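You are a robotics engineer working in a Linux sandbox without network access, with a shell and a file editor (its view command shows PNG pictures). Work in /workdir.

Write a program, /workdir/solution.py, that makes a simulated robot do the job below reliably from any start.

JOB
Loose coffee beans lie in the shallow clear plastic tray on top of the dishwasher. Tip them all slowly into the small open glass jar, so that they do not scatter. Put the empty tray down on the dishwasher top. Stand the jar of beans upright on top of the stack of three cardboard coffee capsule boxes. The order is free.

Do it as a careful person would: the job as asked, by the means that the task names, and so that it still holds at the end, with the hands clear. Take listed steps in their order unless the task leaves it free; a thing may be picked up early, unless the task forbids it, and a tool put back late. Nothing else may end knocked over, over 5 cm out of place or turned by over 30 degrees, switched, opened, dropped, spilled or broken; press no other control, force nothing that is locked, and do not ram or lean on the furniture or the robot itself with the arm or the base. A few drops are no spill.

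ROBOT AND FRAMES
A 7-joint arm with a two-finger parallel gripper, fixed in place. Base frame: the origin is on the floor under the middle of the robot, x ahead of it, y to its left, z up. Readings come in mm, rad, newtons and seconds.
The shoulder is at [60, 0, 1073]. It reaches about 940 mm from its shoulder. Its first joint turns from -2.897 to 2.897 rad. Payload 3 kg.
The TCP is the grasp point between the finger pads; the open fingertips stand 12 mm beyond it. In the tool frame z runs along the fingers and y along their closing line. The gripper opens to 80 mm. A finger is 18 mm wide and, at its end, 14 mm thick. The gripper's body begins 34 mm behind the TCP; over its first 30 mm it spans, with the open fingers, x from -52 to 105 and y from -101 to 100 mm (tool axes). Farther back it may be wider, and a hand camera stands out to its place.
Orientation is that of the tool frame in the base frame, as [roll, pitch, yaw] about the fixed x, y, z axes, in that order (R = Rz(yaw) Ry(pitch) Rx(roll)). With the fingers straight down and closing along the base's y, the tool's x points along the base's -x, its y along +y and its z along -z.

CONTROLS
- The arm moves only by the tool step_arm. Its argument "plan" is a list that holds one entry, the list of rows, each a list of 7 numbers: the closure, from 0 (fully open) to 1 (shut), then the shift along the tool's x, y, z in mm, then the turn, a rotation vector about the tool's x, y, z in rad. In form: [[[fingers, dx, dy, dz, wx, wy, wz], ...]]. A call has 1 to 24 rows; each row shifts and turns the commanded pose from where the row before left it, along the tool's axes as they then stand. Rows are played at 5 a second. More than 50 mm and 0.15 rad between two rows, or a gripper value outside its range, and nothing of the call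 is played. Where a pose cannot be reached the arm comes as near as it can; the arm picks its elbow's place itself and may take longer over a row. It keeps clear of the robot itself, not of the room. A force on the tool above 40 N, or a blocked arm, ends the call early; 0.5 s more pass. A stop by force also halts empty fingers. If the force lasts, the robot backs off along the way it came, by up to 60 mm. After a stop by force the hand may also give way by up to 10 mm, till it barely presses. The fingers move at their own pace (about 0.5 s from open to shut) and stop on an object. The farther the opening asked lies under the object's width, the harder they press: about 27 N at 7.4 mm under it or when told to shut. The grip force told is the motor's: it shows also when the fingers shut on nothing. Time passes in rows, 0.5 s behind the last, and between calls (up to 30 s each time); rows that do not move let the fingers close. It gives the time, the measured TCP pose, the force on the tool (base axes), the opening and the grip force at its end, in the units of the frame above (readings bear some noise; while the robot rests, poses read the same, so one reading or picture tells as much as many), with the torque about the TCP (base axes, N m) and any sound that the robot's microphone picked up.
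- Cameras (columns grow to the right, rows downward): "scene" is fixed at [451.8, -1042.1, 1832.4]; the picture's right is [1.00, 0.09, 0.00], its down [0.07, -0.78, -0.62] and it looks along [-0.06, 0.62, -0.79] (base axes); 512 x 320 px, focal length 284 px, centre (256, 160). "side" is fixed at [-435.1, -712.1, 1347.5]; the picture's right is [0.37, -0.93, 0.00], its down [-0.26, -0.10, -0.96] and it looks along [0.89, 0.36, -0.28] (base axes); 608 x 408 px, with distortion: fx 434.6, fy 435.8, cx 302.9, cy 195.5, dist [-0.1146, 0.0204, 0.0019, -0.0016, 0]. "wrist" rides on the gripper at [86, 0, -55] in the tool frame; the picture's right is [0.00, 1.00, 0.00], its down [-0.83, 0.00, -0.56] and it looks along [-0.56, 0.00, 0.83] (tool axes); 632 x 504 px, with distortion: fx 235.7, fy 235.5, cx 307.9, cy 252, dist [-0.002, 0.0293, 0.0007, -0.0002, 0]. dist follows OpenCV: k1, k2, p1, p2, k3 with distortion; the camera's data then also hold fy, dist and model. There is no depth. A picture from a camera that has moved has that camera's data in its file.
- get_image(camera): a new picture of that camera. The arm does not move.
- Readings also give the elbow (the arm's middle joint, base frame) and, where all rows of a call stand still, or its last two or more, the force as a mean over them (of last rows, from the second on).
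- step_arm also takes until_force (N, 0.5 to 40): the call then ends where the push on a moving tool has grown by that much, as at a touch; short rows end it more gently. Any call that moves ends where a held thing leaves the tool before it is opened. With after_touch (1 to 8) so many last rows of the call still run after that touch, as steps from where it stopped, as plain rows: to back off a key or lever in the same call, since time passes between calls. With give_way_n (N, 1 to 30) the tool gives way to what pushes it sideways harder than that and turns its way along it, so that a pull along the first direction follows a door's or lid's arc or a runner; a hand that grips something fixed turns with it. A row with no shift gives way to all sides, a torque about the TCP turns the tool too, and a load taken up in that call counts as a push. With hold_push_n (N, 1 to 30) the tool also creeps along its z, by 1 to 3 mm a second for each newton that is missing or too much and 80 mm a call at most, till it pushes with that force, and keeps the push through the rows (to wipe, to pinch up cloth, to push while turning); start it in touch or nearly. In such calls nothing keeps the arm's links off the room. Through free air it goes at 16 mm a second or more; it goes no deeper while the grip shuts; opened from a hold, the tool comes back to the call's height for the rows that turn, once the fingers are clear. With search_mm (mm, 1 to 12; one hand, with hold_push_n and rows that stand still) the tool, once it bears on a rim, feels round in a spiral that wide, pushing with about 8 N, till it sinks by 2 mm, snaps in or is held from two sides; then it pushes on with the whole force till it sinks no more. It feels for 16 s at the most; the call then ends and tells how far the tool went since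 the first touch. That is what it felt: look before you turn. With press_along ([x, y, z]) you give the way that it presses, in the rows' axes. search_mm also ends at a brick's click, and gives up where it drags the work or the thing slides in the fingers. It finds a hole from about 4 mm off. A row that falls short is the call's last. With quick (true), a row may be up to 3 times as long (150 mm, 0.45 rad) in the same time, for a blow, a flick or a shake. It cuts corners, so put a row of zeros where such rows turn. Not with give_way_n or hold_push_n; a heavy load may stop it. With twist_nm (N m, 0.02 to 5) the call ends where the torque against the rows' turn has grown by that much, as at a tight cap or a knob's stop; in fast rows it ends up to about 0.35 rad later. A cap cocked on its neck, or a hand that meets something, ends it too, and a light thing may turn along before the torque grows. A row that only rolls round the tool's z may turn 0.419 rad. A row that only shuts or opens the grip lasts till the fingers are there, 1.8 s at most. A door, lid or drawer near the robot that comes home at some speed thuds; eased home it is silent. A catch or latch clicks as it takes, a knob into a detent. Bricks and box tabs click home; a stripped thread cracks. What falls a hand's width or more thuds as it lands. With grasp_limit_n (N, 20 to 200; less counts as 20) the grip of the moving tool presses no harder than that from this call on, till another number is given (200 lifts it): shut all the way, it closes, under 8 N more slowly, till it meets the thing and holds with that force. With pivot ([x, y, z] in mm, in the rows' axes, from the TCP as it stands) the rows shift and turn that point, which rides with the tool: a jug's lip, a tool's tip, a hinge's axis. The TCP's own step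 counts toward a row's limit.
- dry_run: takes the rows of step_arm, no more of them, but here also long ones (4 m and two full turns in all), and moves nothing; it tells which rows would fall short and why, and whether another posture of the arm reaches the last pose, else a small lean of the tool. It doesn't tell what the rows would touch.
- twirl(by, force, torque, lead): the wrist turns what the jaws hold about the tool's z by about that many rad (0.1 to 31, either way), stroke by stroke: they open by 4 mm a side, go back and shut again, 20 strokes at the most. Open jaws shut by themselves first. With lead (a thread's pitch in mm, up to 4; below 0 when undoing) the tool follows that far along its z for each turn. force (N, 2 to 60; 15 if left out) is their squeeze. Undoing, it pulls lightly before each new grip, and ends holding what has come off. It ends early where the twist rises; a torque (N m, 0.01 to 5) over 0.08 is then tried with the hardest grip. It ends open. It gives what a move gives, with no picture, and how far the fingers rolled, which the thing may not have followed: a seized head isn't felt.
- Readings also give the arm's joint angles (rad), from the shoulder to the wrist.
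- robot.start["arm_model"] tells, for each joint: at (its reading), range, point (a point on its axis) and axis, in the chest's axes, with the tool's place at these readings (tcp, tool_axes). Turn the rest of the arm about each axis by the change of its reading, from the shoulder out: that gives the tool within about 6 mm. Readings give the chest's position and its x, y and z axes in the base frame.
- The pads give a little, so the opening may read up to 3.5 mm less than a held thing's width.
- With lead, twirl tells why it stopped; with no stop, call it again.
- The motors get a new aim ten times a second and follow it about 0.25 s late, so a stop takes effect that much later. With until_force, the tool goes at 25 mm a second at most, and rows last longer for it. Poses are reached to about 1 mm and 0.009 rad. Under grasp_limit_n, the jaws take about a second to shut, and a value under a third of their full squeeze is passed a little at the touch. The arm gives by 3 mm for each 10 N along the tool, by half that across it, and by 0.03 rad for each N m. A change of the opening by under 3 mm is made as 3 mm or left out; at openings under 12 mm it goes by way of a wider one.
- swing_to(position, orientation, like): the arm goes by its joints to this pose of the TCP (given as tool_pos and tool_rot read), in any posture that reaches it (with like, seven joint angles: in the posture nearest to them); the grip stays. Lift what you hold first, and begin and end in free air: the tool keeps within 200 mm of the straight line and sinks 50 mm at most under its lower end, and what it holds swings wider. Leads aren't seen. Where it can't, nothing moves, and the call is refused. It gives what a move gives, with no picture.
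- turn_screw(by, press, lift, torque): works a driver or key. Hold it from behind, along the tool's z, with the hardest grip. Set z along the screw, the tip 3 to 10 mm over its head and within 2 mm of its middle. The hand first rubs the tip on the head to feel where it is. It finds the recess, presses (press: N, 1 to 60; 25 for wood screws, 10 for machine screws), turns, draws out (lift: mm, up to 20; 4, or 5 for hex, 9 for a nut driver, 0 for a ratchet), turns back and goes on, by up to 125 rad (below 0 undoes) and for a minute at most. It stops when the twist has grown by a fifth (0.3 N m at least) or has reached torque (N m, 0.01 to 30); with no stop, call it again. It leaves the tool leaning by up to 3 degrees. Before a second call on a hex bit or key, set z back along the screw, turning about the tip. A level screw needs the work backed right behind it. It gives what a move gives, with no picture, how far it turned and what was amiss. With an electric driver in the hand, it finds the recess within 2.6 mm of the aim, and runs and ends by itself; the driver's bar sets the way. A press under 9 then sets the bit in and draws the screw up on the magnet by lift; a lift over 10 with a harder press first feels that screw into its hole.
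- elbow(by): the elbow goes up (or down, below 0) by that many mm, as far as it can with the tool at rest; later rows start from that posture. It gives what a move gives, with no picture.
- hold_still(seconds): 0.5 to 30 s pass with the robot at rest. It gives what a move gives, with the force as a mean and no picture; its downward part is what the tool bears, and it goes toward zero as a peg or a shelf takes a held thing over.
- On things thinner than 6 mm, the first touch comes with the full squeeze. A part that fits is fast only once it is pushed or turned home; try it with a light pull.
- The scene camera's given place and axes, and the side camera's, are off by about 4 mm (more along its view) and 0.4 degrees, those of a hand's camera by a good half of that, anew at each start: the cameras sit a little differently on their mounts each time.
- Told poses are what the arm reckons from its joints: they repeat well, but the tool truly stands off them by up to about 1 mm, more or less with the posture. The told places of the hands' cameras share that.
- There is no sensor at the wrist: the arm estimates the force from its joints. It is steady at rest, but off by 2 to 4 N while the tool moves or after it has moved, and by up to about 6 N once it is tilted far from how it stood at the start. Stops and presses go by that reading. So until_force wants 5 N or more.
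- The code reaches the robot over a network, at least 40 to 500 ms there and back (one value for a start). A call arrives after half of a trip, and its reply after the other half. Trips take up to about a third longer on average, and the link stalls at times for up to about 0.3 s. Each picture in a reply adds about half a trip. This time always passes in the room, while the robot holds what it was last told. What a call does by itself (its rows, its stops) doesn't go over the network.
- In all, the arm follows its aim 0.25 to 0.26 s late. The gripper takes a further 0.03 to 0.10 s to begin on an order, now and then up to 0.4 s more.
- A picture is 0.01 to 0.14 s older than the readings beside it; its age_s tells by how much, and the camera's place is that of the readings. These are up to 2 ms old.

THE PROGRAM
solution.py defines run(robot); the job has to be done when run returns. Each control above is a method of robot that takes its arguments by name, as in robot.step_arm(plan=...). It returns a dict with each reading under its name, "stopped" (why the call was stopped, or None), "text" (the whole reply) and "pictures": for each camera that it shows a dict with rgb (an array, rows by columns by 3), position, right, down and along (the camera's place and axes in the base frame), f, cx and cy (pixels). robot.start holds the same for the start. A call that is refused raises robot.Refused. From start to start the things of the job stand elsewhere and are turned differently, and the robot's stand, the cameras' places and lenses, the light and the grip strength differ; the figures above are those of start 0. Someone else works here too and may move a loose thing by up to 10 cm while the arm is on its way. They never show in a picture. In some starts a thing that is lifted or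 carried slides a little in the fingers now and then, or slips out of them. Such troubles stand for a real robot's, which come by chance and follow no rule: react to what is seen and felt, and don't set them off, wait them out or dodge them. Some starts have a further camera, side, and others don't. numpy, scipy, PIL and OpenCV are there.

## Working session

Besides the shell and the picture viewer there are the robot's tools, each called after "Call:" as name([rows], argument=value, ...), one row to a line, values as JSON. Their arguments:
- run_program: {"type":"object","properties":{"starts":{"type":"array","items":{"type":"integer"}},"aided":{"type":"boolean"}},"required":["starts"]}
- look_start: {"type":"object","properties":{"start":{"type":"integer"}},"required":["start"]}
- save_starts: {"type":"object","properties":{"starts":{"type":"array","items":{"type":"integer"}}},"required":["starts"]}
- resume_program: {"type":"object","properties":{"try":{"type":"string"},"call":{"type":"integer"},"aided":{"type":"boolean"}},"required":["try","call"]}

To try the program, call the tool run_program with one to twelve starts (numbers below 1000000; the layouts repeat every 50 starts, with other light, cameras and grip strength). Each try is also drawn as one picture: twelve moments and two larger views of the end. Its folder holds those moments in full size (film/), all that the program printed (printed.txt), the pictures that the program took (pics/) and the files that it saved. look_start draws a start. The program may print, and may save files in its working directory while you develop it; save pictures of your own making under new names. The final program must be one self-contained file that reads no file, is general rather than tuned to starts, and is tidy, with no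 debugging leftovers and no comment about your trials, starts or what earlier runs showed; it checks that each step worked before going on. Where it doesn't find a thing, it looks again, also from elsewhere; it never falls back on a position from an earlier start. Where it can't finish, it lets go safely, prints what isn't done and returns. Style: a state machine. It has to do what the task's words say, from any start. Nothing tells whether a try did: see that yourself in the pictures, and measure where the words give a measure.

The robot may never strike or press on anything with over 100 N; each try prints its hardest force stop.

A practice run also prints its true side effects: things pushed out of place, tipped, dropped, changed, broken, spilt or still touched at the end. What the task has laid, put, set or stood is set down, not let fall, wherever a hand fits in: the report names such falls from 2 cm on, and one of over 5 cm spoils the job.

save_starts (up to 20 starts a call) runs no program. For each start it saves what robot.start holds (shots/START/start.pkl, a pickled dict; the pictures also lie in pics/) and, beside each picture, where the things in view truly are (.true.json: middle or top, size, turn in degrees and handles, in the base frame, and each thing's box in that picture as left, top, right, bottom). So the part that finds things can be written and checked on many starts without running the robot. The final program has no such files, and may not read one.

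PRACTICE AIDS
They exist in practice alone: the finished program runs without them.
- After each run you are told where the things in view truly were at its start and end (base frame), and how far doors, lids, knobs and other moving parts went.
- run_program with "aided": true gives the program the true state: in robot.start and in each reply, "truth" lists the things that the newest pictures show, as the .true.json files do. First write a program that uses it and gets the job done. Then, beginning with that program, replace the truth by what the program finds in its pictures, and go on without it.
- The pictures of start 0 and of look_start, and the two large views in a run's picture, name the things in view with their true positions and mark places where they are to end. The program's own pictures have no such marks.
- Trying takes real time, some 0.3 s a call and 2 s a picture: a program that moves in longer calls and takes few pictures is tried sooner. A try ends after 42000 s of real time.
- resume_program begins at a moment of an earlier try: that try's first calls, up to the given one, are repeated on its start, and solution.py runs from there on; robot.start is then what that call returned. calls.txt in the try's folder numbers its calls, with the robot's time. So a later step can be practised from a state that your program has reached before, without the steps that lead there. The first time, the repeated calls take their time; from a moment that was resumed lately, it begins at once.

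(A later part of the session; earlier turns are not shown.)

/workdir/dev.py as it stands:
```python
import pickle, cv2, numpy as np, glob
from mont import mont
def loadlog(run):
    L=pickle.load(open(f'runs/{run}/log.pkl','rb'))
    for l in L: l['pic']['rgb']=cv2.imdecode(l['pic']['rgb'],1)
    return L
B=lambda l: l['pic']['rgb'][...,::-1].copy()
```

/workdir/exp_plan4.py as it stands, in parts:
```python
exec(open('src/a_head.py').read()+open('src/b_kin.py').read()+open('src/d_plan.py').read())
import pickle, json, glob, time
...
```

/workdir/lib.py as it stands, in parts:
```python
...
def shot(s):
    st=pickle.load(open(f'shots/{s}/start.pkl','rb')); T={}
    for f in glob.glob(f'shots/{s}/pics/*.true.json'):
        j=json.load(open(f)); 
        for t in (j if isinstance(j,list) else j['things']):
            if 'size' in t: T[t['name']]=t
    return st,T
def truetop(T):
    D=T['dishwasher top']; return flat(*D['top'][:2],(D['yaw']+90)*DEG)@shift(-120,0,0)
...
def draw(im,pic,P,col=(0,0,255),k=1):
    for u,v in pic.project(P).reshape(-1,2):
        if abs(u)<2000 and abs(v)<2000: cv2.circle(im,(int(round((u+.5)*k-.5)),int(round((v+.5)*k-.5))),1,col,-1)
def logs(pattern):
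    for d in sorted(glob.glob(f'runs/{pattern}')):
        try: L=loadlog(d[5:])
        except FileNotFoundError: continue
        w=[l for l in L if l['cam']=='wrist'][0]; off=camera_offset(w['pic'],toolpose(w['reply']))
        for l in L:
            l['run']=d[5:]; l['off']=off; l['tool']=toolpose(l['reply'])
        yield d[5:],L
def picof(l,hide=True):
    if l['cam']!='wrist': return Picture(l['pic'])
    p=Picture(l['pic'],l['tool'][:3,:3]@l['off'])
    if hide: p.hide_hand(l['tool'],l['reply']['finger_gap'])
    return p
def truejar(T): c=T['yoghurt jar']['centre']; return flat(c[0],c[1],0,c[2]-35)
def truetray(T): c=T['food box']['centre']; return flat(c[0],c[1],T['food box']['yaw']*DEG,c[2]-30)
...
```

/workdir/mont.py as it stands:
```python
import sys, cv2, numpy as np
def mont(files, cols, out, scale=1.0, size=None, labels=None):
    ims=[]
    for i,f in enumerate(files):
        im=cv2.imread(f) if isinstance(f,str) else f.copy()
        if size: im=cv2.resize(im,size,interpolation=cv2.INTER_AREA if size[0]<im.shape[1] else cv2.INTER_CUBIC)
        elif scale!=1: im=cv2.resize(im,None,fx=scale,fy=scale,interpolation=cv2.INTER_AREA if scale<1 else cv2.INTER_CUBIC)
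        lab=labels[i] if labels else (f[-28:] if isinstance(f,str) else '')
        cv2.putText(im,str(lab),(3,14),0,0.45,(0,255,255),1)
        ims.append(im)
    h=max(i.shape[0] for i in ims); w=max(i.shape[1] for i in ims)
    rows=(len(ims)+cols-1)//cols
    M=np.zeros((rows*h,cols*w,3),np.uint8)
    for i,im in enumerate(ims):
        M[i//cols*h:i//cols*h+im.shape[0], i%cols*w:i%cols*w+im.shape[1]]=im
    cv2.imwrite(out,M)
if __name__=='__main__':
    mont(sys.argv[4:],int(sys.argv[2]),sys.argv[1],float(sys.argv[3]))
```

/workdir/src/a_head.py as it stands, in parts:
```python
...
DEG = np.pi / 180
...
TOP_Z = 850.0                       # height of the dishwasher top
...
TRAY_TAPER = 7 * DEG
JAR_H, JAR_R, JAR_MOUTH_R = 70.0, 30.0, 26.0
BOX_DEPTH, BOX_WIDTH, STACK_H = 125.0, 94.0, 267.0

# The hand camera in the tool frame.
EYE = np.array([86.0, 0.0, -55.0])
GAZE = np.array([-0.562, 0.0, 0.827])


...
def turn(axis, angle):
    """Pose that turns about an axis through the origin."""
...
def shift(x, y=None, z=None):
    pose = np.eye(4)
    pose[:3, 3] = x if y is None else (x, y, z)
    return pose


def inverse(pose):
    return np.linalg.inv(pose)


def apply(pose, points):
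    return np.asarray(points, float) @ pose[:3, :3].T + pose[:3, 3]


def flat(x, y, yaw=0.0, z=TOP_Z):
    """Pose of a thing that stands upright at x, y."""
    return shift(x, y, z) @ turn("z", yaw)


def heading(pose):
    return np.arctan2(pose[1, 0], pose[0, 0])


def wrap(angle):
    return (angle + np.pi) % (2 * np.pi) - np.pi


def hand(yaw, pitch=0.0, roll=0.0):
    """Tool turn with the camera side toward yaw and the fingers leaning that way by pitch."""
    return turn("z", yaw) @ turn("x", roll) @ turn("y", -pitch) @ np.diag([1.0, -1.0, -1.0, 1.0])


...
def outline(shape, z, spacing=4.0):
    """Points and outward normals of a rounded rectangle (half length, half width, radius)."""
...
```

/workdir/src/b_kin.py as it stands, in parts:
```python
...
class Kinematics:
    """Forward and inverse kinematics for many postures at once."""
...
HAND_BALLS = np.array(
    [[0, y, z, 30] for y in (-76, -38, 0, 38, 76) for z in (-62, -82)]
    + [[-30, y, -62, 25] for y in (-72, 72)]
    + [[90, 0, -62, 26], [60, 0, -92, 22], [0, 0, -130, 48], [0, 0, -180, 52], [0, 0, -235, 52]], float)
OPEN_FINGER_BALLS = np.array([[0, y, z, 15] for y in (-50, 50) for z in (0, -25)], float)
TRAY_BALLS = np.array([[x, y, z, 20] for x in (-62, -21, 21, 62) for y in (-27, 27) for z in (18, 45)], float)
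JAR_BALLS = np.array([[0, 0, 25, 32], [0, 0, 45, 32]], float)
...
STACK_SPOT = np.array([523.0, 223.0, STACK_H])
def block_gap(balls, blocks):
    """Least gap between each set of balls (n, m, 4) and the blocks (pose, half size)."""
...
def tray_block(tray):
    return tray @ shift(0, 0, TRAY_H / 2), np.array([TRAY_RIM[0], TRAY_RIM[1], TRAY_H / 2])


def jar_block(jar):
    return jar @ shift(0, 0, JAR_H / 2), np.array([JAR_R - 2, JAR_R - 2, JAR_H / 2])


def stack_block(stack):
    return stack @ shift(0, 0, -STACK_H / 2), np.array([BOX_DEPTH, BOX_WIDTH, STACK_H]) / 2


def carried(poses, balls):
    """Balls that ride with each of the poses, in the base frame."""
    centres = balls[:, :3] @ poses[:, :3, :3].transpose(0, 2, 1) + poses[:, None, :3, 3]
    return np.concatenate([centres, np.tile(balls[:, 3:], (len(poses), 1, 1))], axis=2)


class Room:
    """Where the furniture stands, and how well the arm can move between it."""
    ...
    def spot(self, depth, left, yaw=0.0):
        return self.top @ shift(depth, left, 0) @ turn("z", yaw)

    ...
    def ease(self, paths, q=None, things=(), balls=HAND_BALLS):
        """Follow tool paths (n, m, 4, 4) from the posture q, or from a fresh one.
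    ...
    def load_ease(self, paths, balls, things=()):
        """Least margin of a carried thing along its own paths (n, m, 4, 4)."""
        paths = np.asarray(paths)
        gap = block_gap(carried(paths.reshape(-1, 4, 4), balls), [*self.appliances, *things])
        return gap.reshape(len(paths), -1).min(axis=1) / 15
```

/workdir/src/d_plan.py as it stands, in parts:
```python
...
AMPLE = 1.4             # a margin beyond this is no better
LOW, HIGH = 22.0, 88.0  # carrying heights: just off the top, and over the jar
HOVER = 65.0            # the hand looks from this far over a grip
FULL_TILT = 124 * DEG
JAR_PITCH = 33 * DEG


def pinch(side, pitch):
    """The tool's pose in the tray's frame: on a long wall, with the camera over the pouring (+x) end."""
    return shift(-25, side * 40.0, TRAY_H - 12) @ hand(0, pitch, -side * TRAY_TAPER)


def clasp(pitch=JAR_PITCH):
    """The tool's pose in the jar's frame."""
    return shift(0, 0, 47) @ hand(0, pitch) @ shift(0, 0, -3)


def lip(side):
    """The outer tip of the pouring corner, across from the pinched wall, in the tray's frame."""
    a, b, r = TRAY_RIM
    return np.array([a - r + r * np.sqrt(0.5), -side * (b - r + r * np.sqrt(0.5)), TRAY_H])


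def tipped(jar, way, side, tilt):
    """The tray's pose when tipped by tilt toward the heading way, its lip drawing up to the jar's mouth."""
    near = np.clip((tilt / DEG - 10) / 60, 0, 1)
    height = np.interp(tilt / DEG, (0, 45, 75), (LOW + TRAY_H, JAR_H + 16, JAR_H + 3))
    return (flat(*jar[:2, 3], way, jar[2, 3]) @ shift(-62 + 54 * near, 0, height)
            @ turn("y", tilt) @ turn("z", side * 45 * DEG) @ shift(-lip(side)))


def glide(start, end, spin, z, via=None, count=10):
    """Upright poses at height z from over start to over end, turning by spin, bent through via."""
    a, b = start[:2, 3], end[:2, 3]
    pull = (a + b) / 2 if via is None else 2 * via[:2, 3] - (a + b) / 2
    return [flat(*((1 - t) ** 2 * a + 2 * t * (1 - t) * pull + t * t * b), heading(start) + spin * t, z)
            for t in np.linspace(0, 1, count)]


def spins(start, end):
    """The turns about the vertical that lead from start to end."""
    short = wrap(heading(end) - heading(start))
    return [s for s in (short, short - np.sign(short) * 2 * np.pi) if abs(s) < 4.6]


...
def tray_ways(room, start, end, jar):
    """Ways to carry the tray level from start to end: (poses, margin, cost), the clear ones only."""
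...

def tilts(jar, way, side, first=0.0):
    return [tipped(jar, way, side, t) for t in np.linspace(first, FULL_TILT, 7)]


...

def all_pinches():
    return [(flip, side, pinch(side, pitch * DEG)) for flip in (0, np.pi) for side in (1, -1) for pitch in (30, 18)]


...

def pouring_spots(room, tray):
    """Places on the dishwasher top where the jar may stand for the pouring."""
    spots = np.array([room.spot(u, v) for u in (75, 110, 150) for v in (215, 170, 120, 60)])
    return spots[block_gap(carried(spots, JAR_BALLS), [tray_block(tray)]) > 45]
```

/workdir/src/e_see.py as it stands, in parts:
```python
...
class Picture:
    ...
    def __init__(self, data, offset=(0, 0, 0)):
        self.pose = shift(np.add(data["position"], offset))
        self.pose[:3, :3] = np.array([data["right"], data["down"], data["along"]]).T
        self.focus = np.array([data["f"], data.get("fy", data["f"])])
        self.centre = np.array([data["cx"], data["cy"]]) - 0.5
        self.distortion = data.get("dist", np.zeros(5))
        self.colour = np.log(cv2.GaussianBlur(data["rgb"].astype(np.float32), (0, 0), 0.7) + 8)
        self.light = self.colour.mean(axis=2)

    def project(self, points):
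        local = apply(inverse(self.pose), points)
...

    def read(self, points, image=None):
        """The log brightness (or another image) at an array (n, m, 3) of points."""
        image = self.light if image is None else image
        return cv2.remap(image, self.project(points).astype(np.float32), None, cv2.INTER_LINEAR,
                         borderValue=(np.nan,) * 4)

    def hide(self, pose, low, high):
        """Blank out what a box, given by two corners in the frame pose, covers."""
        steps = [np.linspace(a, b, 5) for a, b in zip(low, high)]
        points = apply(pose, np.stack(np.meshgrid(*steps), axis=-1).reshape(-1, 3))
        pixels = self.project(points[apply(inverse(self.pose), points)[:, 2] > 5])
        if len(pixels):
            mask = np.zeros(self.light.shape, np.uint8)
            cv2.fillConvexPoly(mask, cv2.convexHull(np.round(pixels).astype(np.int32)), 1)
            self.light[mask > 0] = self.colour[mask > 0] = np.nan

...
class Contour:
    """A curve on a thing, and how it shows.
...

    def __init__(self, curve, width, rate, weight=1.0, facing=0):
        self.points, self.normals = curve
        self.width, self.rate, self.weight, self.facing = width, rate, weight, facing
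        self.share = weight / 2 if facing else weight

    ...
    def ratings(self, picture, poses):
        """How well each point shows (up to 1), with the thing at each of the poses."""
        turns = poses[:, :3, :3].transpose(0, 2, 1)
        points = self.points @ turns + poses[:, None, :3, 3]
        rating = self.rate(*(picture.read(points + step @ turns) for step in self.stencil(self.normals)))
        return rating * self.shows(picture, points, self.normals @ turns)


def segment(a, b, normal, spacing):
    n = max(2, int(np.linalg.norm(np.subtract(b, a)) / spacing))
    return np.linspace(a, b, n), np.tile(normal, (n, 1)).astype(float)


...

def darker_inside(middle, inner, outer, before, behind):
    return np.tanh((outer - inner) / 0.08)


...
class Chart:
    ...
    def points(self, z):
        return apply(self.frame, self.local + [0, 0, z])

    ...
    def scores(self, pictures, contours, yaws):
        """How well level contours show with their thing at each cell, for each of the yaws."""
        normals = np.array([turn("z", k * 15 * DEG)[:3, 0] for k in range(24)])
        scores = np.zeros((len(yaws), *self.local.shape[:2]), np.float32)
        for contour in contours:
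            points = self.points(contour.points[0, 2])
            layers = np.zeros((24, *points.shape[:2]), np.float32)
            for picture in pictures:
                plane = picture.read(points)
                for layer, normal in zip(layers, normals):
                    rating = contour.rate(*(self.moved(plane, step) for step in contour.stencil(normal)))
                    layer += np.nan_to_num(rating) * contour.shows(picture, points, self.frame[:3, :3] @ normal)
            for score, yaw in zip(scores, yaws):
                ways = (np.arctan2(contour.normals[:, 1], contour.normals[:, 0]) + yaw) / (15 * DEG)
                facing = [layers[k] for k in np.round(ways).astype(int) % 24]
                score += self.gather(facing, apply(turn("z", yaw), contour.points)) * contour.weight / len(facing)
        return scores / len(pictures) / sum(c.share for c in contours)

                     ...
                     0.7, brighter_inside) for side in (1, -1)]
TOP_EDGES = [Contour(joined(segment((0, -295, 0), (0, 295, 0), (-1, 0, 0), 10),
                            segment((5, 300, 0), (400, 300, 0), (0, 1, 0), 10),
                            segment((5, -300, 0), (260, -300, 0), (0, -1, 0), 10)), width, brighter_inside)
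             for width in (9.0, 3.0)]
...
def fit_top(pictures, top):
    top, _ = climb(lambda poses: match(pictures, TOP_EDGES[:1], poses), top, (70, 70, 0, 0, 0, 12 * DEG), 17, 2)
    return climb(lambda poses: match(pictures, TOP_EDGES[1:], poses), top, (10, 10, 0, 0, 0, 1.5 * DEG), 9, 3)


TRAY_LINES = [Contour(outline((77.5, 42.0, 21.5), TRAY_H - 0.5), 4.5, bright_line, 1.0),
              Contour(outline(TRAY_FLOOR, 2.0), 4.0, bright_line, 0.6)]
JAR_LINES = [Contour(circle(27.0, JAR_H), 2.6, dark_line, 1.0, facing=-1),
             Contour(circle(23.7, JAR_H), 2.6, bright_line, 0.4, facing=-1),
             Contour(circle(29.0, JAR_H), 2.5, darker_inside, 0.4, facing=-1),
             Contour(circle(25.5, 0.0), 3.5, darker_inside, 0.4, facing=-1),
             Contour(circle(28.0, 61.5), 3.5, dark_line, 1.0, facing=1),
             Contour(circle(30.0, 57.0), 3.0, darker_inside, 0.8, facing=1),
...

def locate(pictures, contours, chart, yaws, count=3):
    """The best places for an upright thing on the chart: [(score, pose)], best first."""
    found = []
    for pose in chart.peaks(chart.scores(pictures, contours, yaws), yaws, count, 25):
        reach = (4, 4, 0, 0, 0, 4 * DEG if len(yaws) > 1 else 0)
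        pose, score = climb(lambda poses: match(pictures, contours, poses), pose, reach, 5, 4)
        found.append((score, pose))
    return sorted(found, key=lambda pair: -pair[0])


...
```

View /workdir/v/a.png

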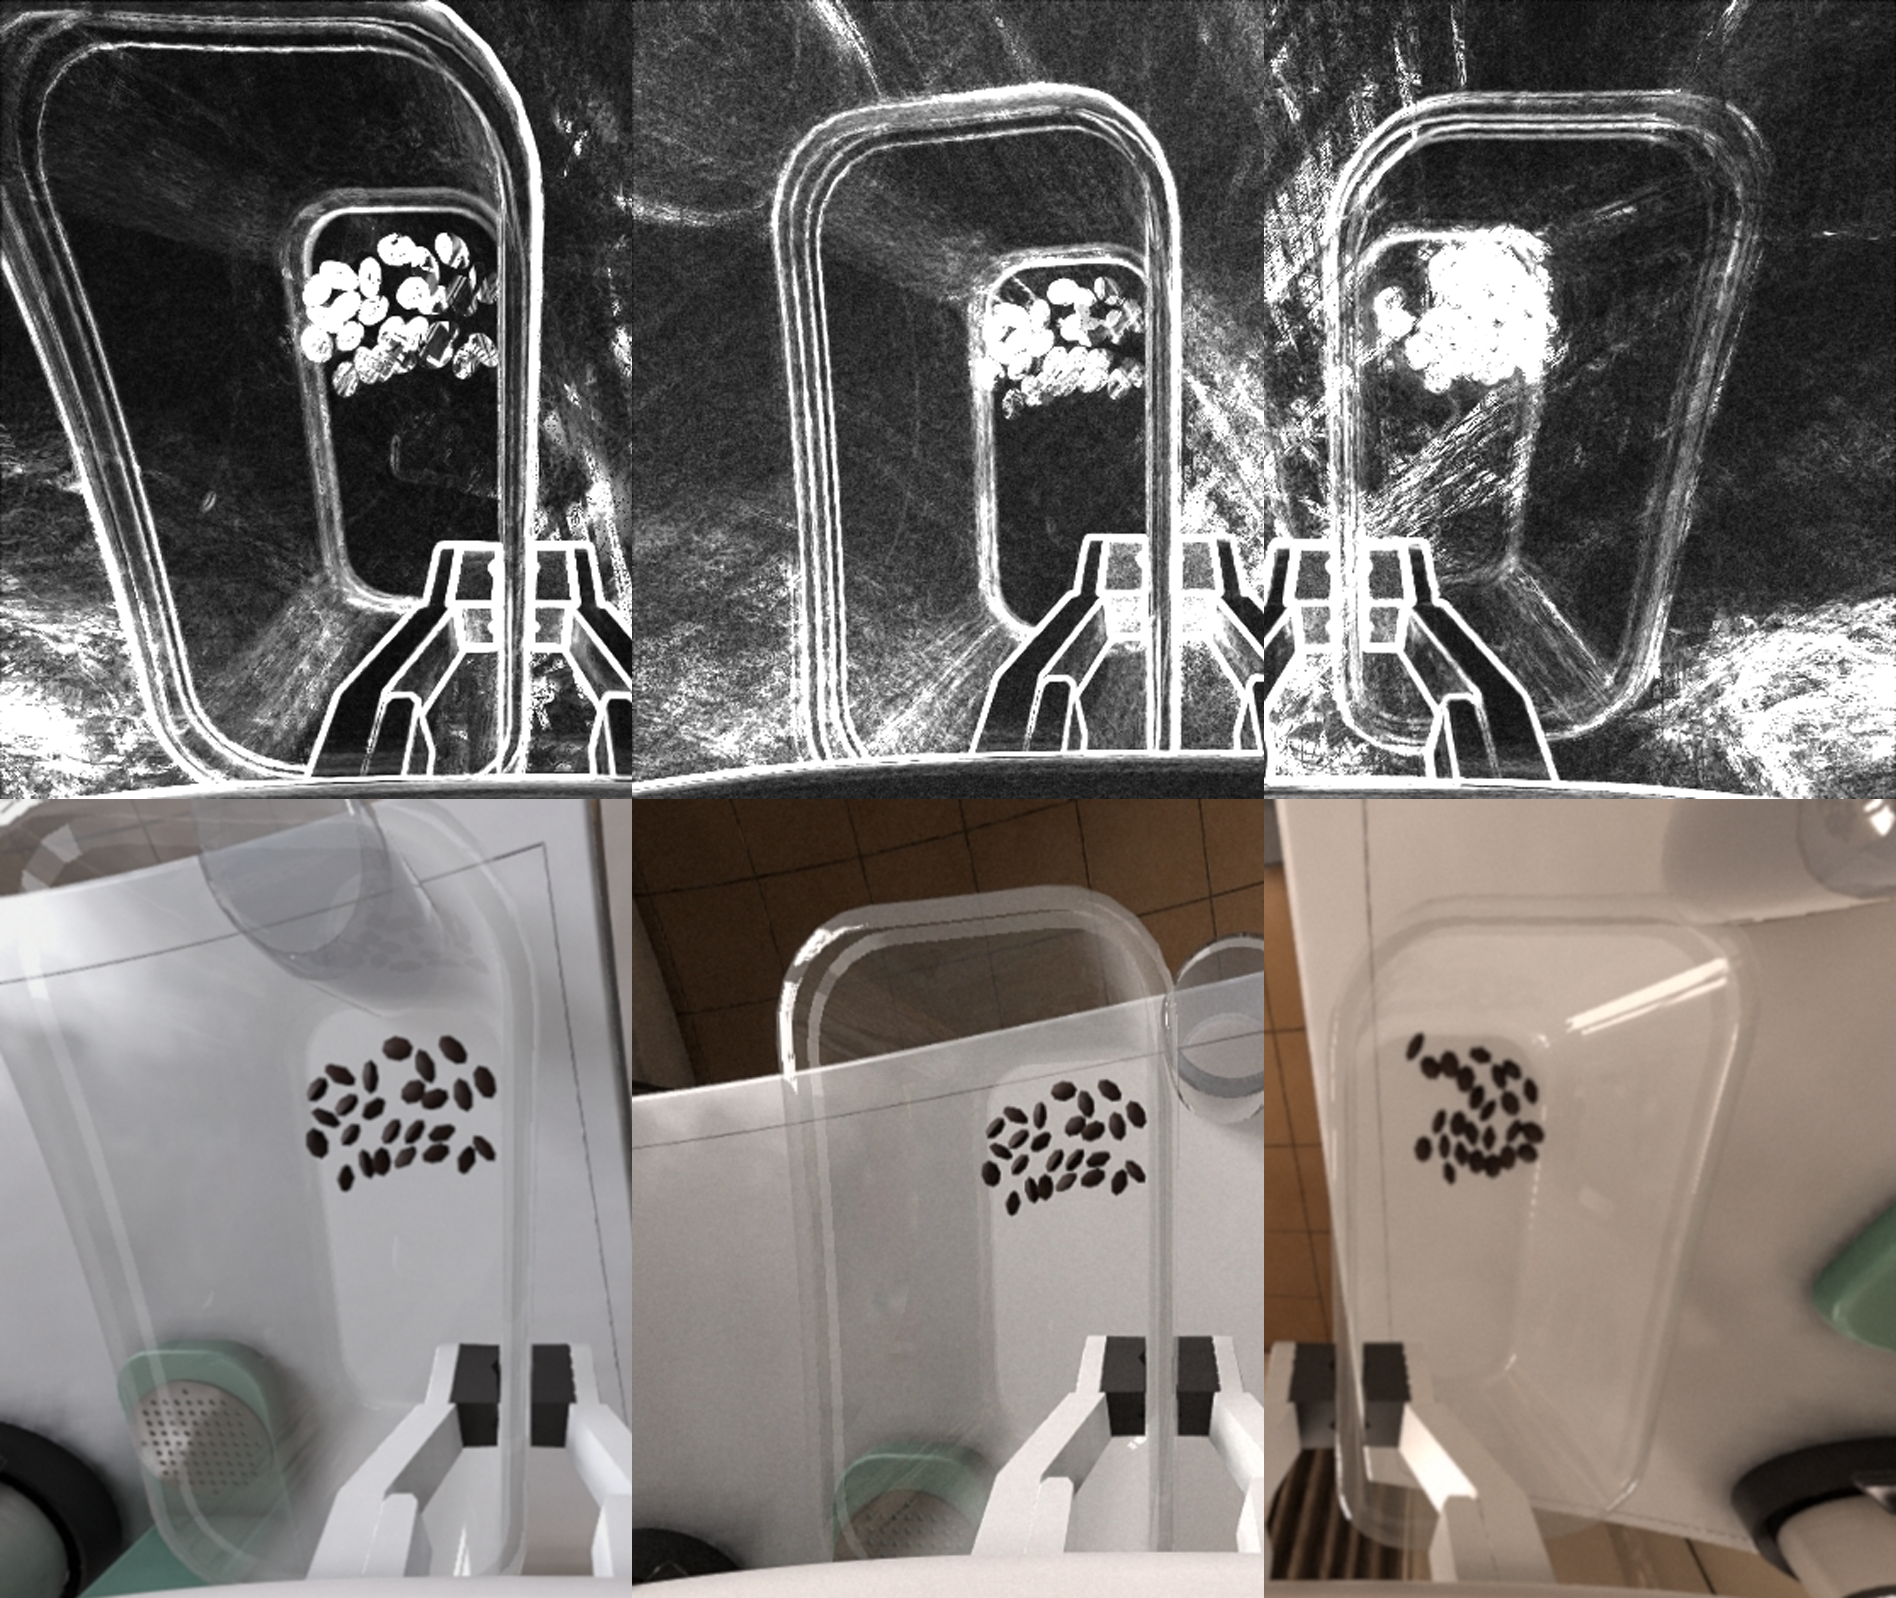

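```bash
cd /workdir
python3 -c "
from lib import *
ims=[];lab=[]
for r,L in logs('007*'):
    for n in ('stack',):
        l=[l for l in L if l['name']==n and l['cam']=='wrist'][-1]
        im=B(l); p=picof(l); st=truetop(l['truth'])@shift(STACK_SPOT); draw(im,p,apply(st,outline((62.5,47,1),0,12)[0])); ims.append(im);lab.append(r+n)
for r,L in logs('007*'):
        l=[l for l in L if l['name']=='survey' and l['cam']=='wrist'][-1]
        im=B(l); p=picof(l); top=truetop(l['truth']); draw(im,p,apply(top,TOP_EDGES[0].points[::3])); ims.append(im);lab.append(r)
        t,sc=fit_top([p],top@shift(40,-30,0)@turn('z',0.1)); e=inverse(top)@t; print(e[:2,3],heading(e)/DEG,sc)
mont(ims,3,'v/a.png',1,labels=lab)
"
```

```text
[-2.43 -1.73] -0.08292204869176945 0.7467953
[-3.71 -1.35] 0.10457795130823155 0.79031664
[-2.66 -1.44] 0.19832795130823078 0.62309927
```

View /workdir/v/a.png

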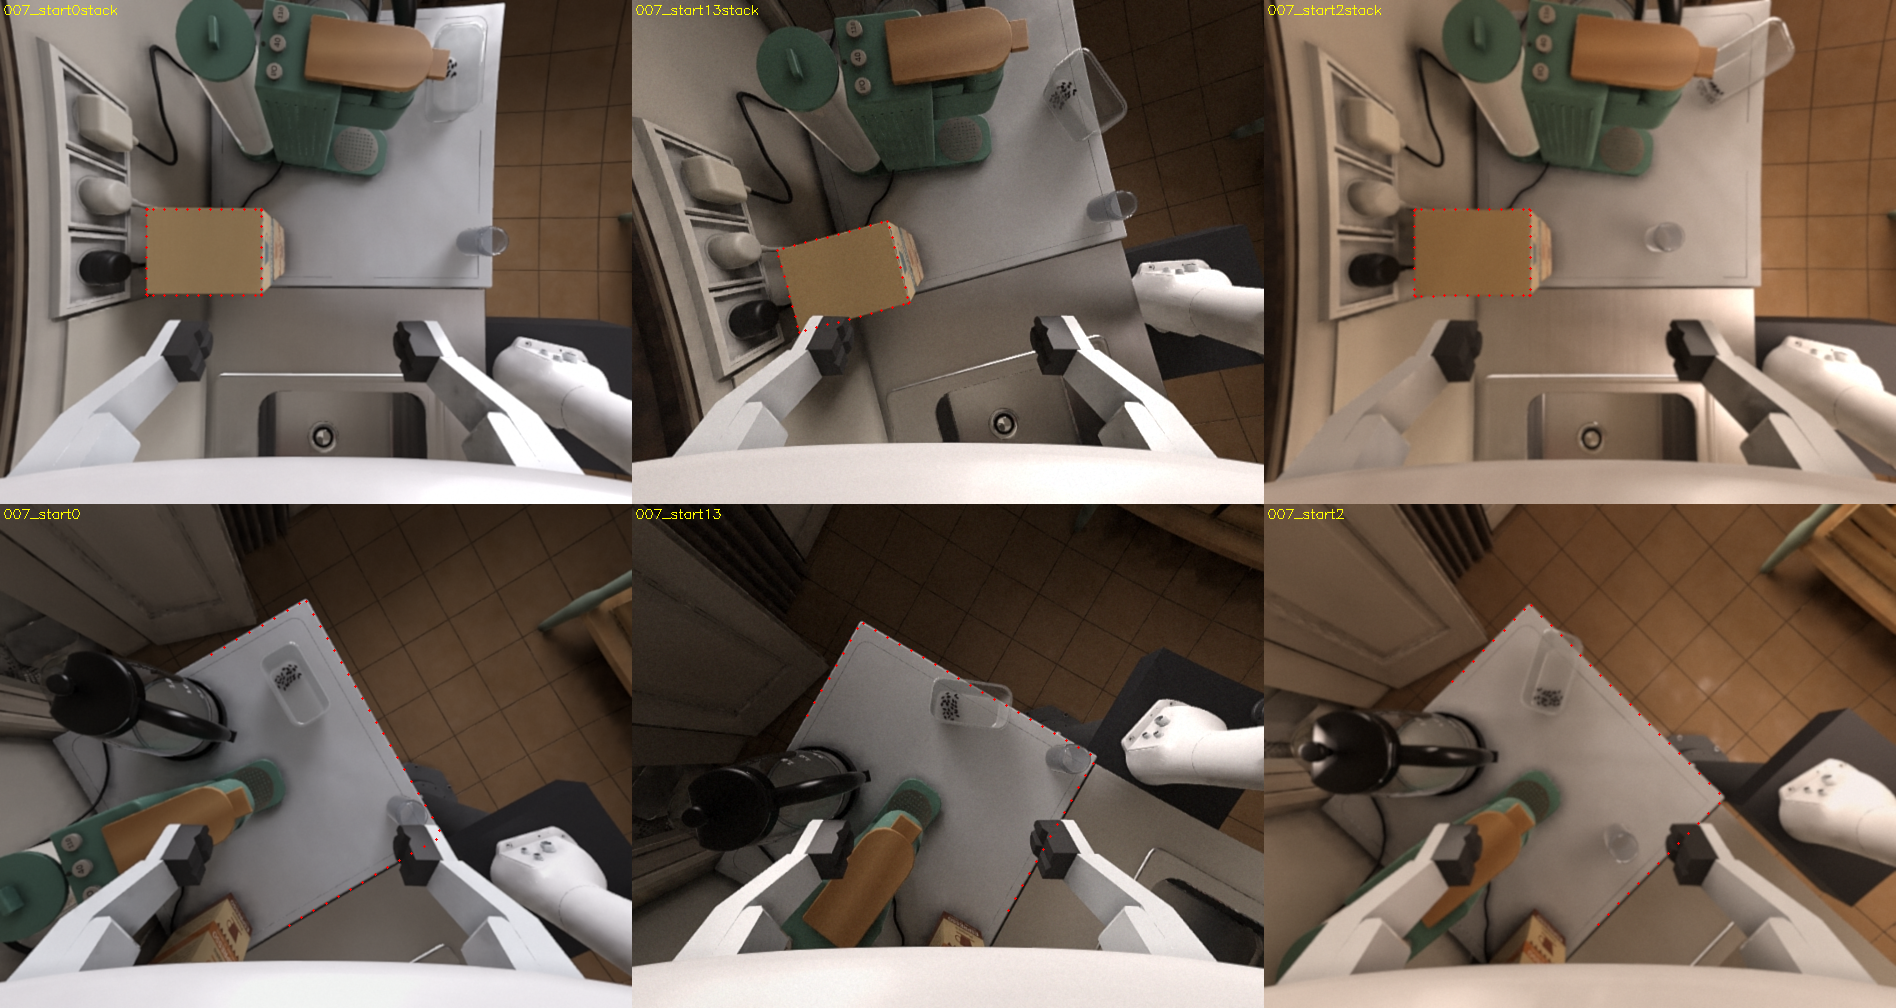

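```bash
cd /workdir && python3 - <<'E'
s=open('src/e_see.py').read()
s=s.replace('''        self.light = self.colour.mean(axis=2)
''','''        self.light = self.colour.mean(axis=2)
        self.warmth = self.colour[..., 0] - self.colour[..., 2]
''')
s=s.replace("self.light[mask > 0] = self.colour[mask > 0] = np.nan","self.light[mask > 0] = self.warmth[mask > 0] = self.colour[mask > 0] = np.nan")
s=s.replace('''    def read(self, points, image=None):
        """The log brightness (or another image) at an array (n, m, 3) of points."""
        image = self.light if image is None else image
''','''    def read(self, points, image="light"):
        """An image of this picture, or one of its own by name, at an array (n, m, 3) of points."""
        image = getattr(self, image) if isinstance(image, str) else image
''')
s=s.replace("def __init__(self, curve, width, rate, weight=1.0, facing=0):","def __init__(self, curve, width, rate, weight=1.0, facing=0, image=\"light\"):")
s=s.replace("self.width, self.rate, self.weight, self.facing = width, rate, weight, facing","self.width, self.rate, self.weight, self.facing, self.image = width, rate, weight, facing, image")
s=s.replace("picture.read(points + step @ turns) for","picture.read(points + step @ turns, self.image) for")
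s=s.replace("plane = picture.read(points)","plane = picture.read(points, contour.image)")
s=s.replace("segment((0, -295, 0), (0, 295, 0), (-1, 0, 0), 10)","segment((-3, -295, 0), (-3, 295, 0), (-1, 0, 0), 10)")
s=s.replace('''def darker_inside''','''def any_edge(middle, inner, outer, before, behind):
    return np.tanh((np.abs(inner - outer) - np.abs(before - behind)) / 0.1)


def darker_inside''')
s=s.replace('''

def locate(''','''BOX_TOP = outline((BOX_DEPTH / 2, BOX_WIDTH / 2, 1.0), 0.0)
BOX_LINES = [Contour(BOX_TOP, 4.0, brighter_inside, 2.0, image="warmth"), Contour(BOX_TOP, 2.0, any_edge)]


def locate(''')
s+='''

def dark_specks(picture, chart, z):
    """A mask of the chart's cells that are covered by small dark things, such as beans, at the height z."""
    plane = picture.read(chart.points(z))
    seen = np.isfinite(plane)
    plane = np.where(seen, plane, 0).astype(np.float32)
    ground = cv2.morphologyEx(plane, cv2.MORPH_CLOSE, np.ones((int(30 / chart.cell),) * 2, np.uint8))
    dark = (ground - plane > 0.65) & ndimage.binary_erosion(seen, iterations=2, border_value=1)
    return ndimage.binary_opening(dark, np.ones((int(3 / chart.cell),) * 2))
'''
open('src/e_see.py','w').write(s)

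s=open('src/a_head.py').read()
s=s.replace('''# The hand camera in the tool frame.
EYE = np.array([86.0, 0.0, -55.0])
GAZE = np.array([-0.562, 0.0, 0.827])
''','''# The hand camera in the tool frame: its place, and its line of sight clear of the fingers.
EYE = np.array([86.0, 0.0, -55.0])
SIGHT = np.array([-0.342, 0.0, 0.940])
''')
open('src/a_head.py','w').write(s)

s=open('src/d_plan.py').read()
s=s.replace("JAR_PITCH = 33 * DEG\n","")
a=s.index('def clasp('); b=s.index('def lip(')
s=s[:a]+'''def clasp(pitch):
    """The tool's pose in the jar's frame: as deep over the jar as the palm allows."""
    ahead = 3 + 4.6 * pitch
    height = JAR_H - (32 + ahead - JAR_MOUTH_R * np.sin(pitch)) / np.cos(pitch)
    return shift(0, 0, height) @ hand(0, pitch) @ shift(0, 0, -ahead)


'''+s[b:]
a=s.index('def all_pinches'); b=s.index('def pouring_spots')
s=s[:a]+'''def jar_ways(room, start, end):
    """Ways to carry the jar upright from start to end: (poses, cost). It stays low for as long as it can."""
    ways = []
    for spin in spins(start, end):
        cost = 0.12 * abs(spin)
        if end[2, 3] > TOP_Z + HIGH:
            for foot, extra in ((room.spot(230, 185), 0.0), (room.spot(150, 150), 0.15), (start, 0.3)):
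                low = glide(start, foot, spin, TOP_Z + LOW, count=7)
                high = glide(low[-1], end, 0.0, end[2, 3] + OVER_STACK, count=5)
                ways.append(([start, *low, (low[-1] + high[0]) / 2, *high, end], cost + extra))
        else:
            for via in (None, room.spot(60, 0), room.spot(160, 0), room.spot(160, 120)):
                for height in (LOW, HIGH):
                    ways.append(([start, *glide(start, end, spin, TOP_Z + height, via), end],
                                 cost + 0.3 * (height == HIGH) + 0.1 * (via is not None)))
    return ways


def jar_plans(room, jar, goal, things):
    """Ranked plans to take the jar and stand it at goal, on the dishwasher or on the stack."""
    balls = np.r_[HAND_BALLS, OPEN_FINGER_BALLS]
    starts, ends = (np.array([flat(*place[:2, 3], yaw, place[2, 3]) for yaw in np.arange(0, 360, 15) * DEG])
                    for place in (jar, goal))
    plans = []
    for pitch in np.array([0, 10, 18, 25, 32]) * DEG:
        grip = clasp(pitch)
        first, last = (room.ease(np.stack([shift(0, 0, over) @ places @ grip, places @ grip], axis=1),
                                 None, things, balls)[0] for places, over in ((starts, HOVER), (ends, OVER_STACK)))
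        for i in np.argsort(-first)[:8]:
            for j in np.argsort(-last)[:4]:
                if min(first[i], last[j]) > 0.2:
                    plans += [dict(start=starts[i], grip=grip, carry=np.array(carry), margin=min(first[i], last[j]),
                                   cost=cost + 1.2 * pitch) for carry, cost in jar_ways(room, starts[i], ends[j])]
    if plans:
        clear = room.load_ease([p["carry"][1:-1] for p in plans], JAR_BALLS, [*things, stack_block(room.stack)])
        for plan, free in zip(plans, clear):
            plan["margin"] = min(plan["margin"], free + 0.8 * (free > 0.4))
    return ranked(room, plans, things)


def tray_rests(room, here, grip, jar, q):
    """Ranked plans to carry the held tray from here to a free place, out of the jar's way to the stack."""
    block = [jar_block(jar)]
    lane = np.array(glide(jar, room.spot(230, 185), 0.0, TOP_Z, count=6))
    rests = np.array([room.spot(u, v, yaw * DEG) for u in (105, 130) for v in (-170, -100, -30, 50, 180)
                      for yaw in range(0, 360, 30)])
    reach = room.ease(np.stack([rests @ grip, shift(0, 0, HOVER) @ rests @ grip], axis=1), None, block)[0]
    plans = []
    for rest in rests[reach > 0.5]:
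        gaps = block_gap(carried(lane, JAR_BALLS), [tray_block(rest)])
        if gaps[0] > 30 and room.load_ease([[rest]], TRAY_BALLS)[0] > 1.5:
            crowding = np.clip(100 - gaps[0], 0, 70) / 100 + np.clip(60 - gaps.min(), 0, 60) / 100
            plans += [dict(start=here, grip=grip, carry=carry, margin=clear, cost=cost + crowding)
                      for carry, clear, cost in tray_ways(room, here, rest, jar)]
    return ranked(room, sorted(plans, key=lambda p: p["cost"])[:300], block, q)


'''+s[b:]
a=s.index('def tilts('); b=s.index('def jar_ways')
s=s[:a]+'''def ranked(room, plans, things, q=None):
    """The plans that the arm can follow, best first. Without the posture q, they begin over the thing."""
    plans = [p for p in plans if p["margin"] > 0.2]
    if not plans:
        return []
    paths = [np.concatenate([[shift(0, 0, HOVER * (q is None)) @ p["start"]], p["carry"], *p.get("tilts", ())])
             @ p["grip"] for p in plans]
    for plan, margin, postures in zip(plans, *room.ease(paths, q, things)):
        plan["margin"] = min(plan["margin"], margin)
        plan["worth"] = min(plan["margin"], AMPLE) - plan["cost"]
        plan["posture"] = postures[0]
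    return sorted((p for p in plans if p["margin"] > 0.2), key=lambda p: -p["worth"])


def pour_plans(room, jar, tray):
    """Ranked plans to take the tray, bring it to the jar and tip it."""
    ways = heading(room.top) + np.arange(-180, 180, 10) * DEG
    block = [jar_block(jar)]
    plans = []
    for side in (1, -1):
        grip = pinch(side)
        pours = np.array([[tipped(jar, way, side, t) for t in np.linspace(0, FULL_TILT, 7)] for way in ways])
        margin = np.minimum(room.ease(pours @ grip, things=block)[0],
                            room.load_ease(pours, TRAY_BALLS, [stack_block(room.stack)]))
        for start in (tray, tray @ turn("z", np.pi)):
            if room.ease([[shift(0, 0, HOVER) @ start @ grip, start @ grip]], things=block)[0][0] < 0.2:
                continue
            for k in np.argsort(-margin)[:7]:
                if margin[k] > 0.2:
                    plans += [dict(start=start, side=side, grip=grip, way=ways[k], carry=carry, tilts=[pours[k, 1:]],
                                   margin=min(clear + 0.5, margin[k] + 0.3), cost=cost)
                              for carry, clear, cost in tray_ways(room, start, pours[k, 0], jar)]
    return ranked(room, plans, block)


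'''+s[b:]
s=s.replace('''def pinch(side, pitch):''','''def pinch(side):''').replace("hand(0, pitch, -side * TRAY_TAPER)","hand(0, 30 * DEG, -side * TRAY_TAPER)")
s=s.replace("HOVER = 65.0 ","OVER_STACK = 40.0       # the jar's foot passes this far over the stack\nHOVER = 65.0 ")
open('src/d_plan.py','w').write(s)
E
cat > t_plan.py <<'E'
from lib import *
import sys
for s in range(int(sys.argv[1]),50,2):
    st,T=shot(s); room=Room(Kinematics(st),truetop(T)); tray,jar=truetray(T),truejar(T); t0=time.process_time()
    d=lambda P: 'none' if not P else '%.2f/%.2f s%d w%d h%d'%(P[0]['margin'],P[0]['worth'],P[0]['side'],wrap(P[0]['way']-heading(room.top))/DEG,P[0]['carry'][3][2,3]-850)
    P=pour_plans(room,jar,tray); out=f'{s} jar{apply(inverse(room.top),jar[:3,3])[:2].round()} '+d(P)
    if not P or P[0]['margin']<0.75:
        R=[(pour_plans(room,sp,tray),sp) for sp in pouring_spots(room,tray)]; R=[r for r in R if r[0]]
        if R:
            best,sp=max(R,key=lambda r:r[0][0]['worth']); J=jar_plans(room,jar,sp,[tray_block(tray)])
            out+=f' -> {apply(inverse(room.top),sp[:3,3])[:2].round()} '+d(best)+(' move %.2f'%J[0]['margin'] if J else ' NOMOVE'); P=best; jar=sp
        else: out+=' NOSPOT'
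    if P:
        p=P[0]; q=room.ease([np.concatenate([p['carry']])@p['grip']],p['posture'])[1][0,-1]
        Rr=tray_rests(room,p['carry'][-1],p['grip'],jar,q)
        if Rr:
            rest=Rr[0]['carry'][-1]; out+=f" rest{apply(inverse(room.top),rest[:3,3])[:2].round()} {Rr[0]['margin']:.2f} h{Rr[0]['carry'][3][2,3]-850:.0f}"
            J=jar_plans(room,jar,room.stack@shift(-12,0,0),[tray_block(rest)])
            out+=f" stack {J[0]['margin']:.2f} p{np.arccos(-J[0]['grip'][2,2])/DEG:.0f} c{J[0]['cost']:.2f}" if J else ' NOSTACK'
        else: out+=' NOREST'
    print(out,'%.0fs'%(time.process_time()-t0),flush=True)
E
export OMP_NUM_THREADS=1 OPENBLAS_NUM_THREADS=1; (python3 t_plan.py 0 > /tmp/p0 2>&1 &) ; python3 t_plan.py 1 > /tmp/p1 2>&1; sleep 15; sort -n /tmp/p0 /tmp/p1
```

```text
0 jar[ 51. 200.] 1.47/0.89 s-1 w-119 h88 rest[105. -30.] 1.07 h88 stack 1.12 p25 c0.67 2s
1 jar[197. 259.] 1.57/0.79 s-1 w-130 h88 rest[105.  50.] 1.07 h88 stack 1.27 p32 c1.05 2s
2 jar[225. 194.] 0.30/-0.20 s-1 w20 h88 -> [150. 215.] 1.02/0.89 s1 w40 h22 move 0.92 rest[105. -30.] 1.57 h22 stack 1.11 p25 c0.67 8s
3 jar[161. 181.] none -> [150. 215.] 1.46/1.29 s1 w49 h22 move 0.92 rest[105. -30.] 1.76 h22 stack 1.27 p32 c0.98 7s
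4 jar[ 78. 121.] 1.57/0.93 s-1 w-119 h88 rest[ 105. -100.] 1.13 h88 stack 1.27 p32 c0.86 2s
5 jar[212. 235.] 0.81/0.28 s-1 w20 h88 rest[105.  50.] 1.04 h22 stack 1.13 p25 c0.62 2s
6 jar[30.  8.] 0.53/-0.03 s1 w-119 h88 -> [ 75. 120.] 1.57/0.94 s-1 w-119 h88 move 0.92 rest[ 105. -100.] 1.07 h88 stack 0.78 p0 c0.09 8s
7 jar[154. 265.] 0.28/0.20 s1 w70 h22 -> [110. 120.] 0.59/0.55 s1 w59 h22 move 1.17 rest[ 105. -100.] 1.82 h22 stack 0.78 p0 c0.09 12s
8 jar[147. 145.] 0.65/0.12 s1 w-119 h88 -> [ 75. 120.] 1.51/0.91 s-1 w-119 h88 move 0.92 rest[ 105. -100.] 1.07 h88 stack 0.78 p0 c0.09 9s
9 jar[113. 116.] 0.66/0.20 s-1 w-119 h88 -> [150. 215.] 1.02/0.95 s1 w40 h22 move 0.92 rest[105. -30.] 1.57 h22 stack 1.11 p25 c0.67 8s
10 jar[ 68. -30.] 0.30/-0.28 s1 w-110 h88 -> [ 75. 120.] 1.57/0.94 s-1 w-110 h88 move 0.91 rest[ 105. -100.] 1.07 h88 stack 0.78 p0 c0.06 8s
11 jar[99. 82.] 1.51/0.90 s1 w-119 h88 rest[ 105. -170.] 1.07 h88 stack 1.27 p32 c0.80 1s
12 jar[166. 146.] none -> [150. 215.] 1.03/0.90 s1 w49 h22 move 0.92 rest[105. -30.] 1.76 h22 stack 1.13 p25 c0.62 8s
13 jar[ 46. 228.] 1.30/0.69 s-1 w-140 h88 rest[130. -30.] 1.20 h88 stack 1.05 p25 c0.77 2s
14 jar[45. 19.] 1.04/0.62 s1 w-140 h88 rest[ 105. -170.] 1.07 h88 stack 0.77 p0 c0.09 2s
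15 jar[29. 40.] 0.80/0.33 s-1 w-130 h88 rest[ 105. -170.] 1.07 h88 stack 1.12 p25 c0.67 2s
16 jar[150. 195.] 1.13/0.48 s-1 w-130 h88 rest[105. -30.] 1.07 h88 stack 0.78 p0 c0.06 2s
17 jar[145.  49.] none -> [ 75. 120.] 1.57/0.90 s-1 w-110 h88 move 0.91 rest[ 105. -100.] 1.07 h88 stack 0.78 p0 c0.06 7s
18 jar[126. 100.] none -> [150. 170.] 1.42/0.87 s1 w-130 h88 move 0.92 rest[ 105. -100.] 1.07 h88 stack 1.13 p25 c0.65 7s
19 jar[187. 177.] 0.77/0.29 s1 w-119 h88 rest[ 105. -100.] 1.07 h88 stack 0.78 p0 c0.03 2s
20 jar[209. 192.] none -> [ 75. 120.] 1.57/0.92 s-1 w-130 h88 move 0.92 rest[ 105. -100.] 1.07 h88 stack 0.78 p0 c0.09 7s
21 jar[184. 249.] 1.08/0.99 s1 w40 h22 rest[105.  50.] 1.44 h22 stack 1.27 p32 c0.89 2s
22 jar[213. 188.] none -> [150. 215.] 1.24/1.11 s1 w49 h22 move 0.92 rest[105. -30.] 1.76 h22 stack 1.27 p32 c0.98 9s
23 jar[ 55. 199.] 1.41/0.93 s-1 w-130 h88 rest[105. -30.] 1.07 h88 stack 0.78 p0 c0.09 2s
24 jar[ 88. 230.] 1.57/0.87 s-1 w-100 h88 rest[105. -30.] 1.07 h88 stack 1.13 p25 c0.93 2s
25 jar[144.  45.] none -> [ 75. 120.] 1.57/0.89 s-1 w-119 h88 move 1.23 rest[ 105. -100.] 1.07 h88 stack 0.78 p0 c0.09 7s
26 jar[230. 154.] none -> [150. 215.] 1.14/1.02 s1 w49 h22 move 0.92 rest[105. -30.] 1.57 h22 stack 1.27 p32 c0.98 7s
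27 jar[218. 221.] 1.33/0.80 s1 w-119 h88 rest[105. -30.] 1.07 h88 stack 1.27 p32 c0.92 2s
28 jar[ 89. 100.] 0.59/0.58 s1 w70 h22 -> [ 75. 120.] 1.48/0.93 s-1 w-110 h88 move 0.92 rest[ 105. -100.] 1.07 h88 stack 1.12 p25 c0.71 8s
29 jar[ 95. 164.] 1.57/0.96 s-1 w-110 h88 rest[ 105. -100.] 1.07 h88 stack 1.12 p25 c0.67 2s
30 jar[ 35. 146.] 0.51/-0.09 s1 w-150 h88 -> [75. 60.] 0.73/0.64 s1 w70 h22 move 0.92 rest[ 105. -170.] 2.18 h22 stack 0.78 p0 c0.13 6s
31 jar[26. 94.] 0.23/0.16 s-1 w130 h22 -> [110. 120.] 0.59/0.51 s1 w59 h22 move 0.92 rest[ 105. -100.] 1.82 h22 stack 0.78 p0 c0.09 7s
32 jar[169. 196.] 0.88/0.51 s-1 w20 h22 rest[105. -30.] 0.90 h22 stack 1.13 p25 c0.52 1s
33 jar[103. 170.] 1.34/0.81 s-1 w-110 h88 rest[ 105. -100.] 1.07 h88 stack 1.12 p25 c0.67 3s
34 jar[209. 261.] 1.44/0.77 s-1 w-130 h88 rest[105.  50.] 1.07 h88 stack 0.78 p0 c0.03 2s
35 jar[200. 133.] none -> [150. 215.] 1.14/1.00 s1 w49 h22 move 0.92 rest[105. -30.] 1.57 h22 stack 1.27 p32 c0.98 7s
36 jar[ 61. 261.] 1.56/0.85 s-1 w-119 h88 rest[105.  50.] 1.55 h88 stack 1.25 p32 c0.89 2s
37 jar[123. 169.] 0.98/0.92 s1 w49 h22 rest[ 105. -100.] 1.84 h22 stack 1.12 p25 c0.67 2s
38 jar[154. 234.] 1.29/0.78 s1 w-130 h88 rest[105. -30.] 1.07 h88 stack 0.80 p18 c0.47 1s
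39 jar[104. 201.] 1.48/0.93 s-1 w-130 h88 rest[105. -30.] 1.08 h88 stack 0.78 p0 c0.09 2s
40 jar[179. 166.] 1.08/0.66 s1 w-110 h88 rest[ 105. -100.] 1.07 h88 stack 1.13 p25 c0.52 1s
41 jar[61. 11.] none -> [150. 215.] 1.24/1.12 s1 w49 h22 move 0.92 rest[105. -30.] 1.76 h22 stack 1.27 p32 c0.98 8s
42 jar[58. 33.] 0.61/0.39 s1 w70 h22 -> [150. 215.] 1.03/0.90 s1 w49 h22 move 0.92 rest[105. -30.] 1.76 h22 stack 1.13 p25 c0.62 8s
43 jar[206. 215.] 0.57/0.08 s-1 w9 h88 -> [ 75. 120.] 1.48/0.91 s-1 w-119 h88 move 0.92 rest[ 105. -100.] 1.13 h88 stack 1.27 p32 c0.86 6s
44 jar[ 52. 184.] 0.42/0.25 s1 w80 h22 -> [75. 60.] 0.73/0.61 s1 w70 h22 move 0.87 rest[ 105. -170.] 2.19 h22 stack 0.78 p0 c0.13 7s
45 jar[142.  87.] 0.42/-0.20 s1 w-110 h88 -> [75. 60.] 1.43/0.97 s-1 w-100 h88 move 0.92 rest[ 105. -170.] 1.07 h88 stack 1.27 p32 c0.73 7s
46 jar[ 72. 128.] 1.03/0.60 s-1 w-110 h88 rest[ 105. -100.] 1.07 h88 stack 0.78 p0 c0.06 2s
47 jar[142. -20.] none -> [75. 60.] 1.42/0.95 s1 w-119 h88 move 1.22 rest[ 105. -170.] 1.07 h88 stack 1.05 p32 c0.89 6s
49 jar[109. 111.] 1.54/0.91 s1 w-119 h88 rest[ 105. -170.] 1.07 h88 stack 1.13 p25 c0.65 1s
```

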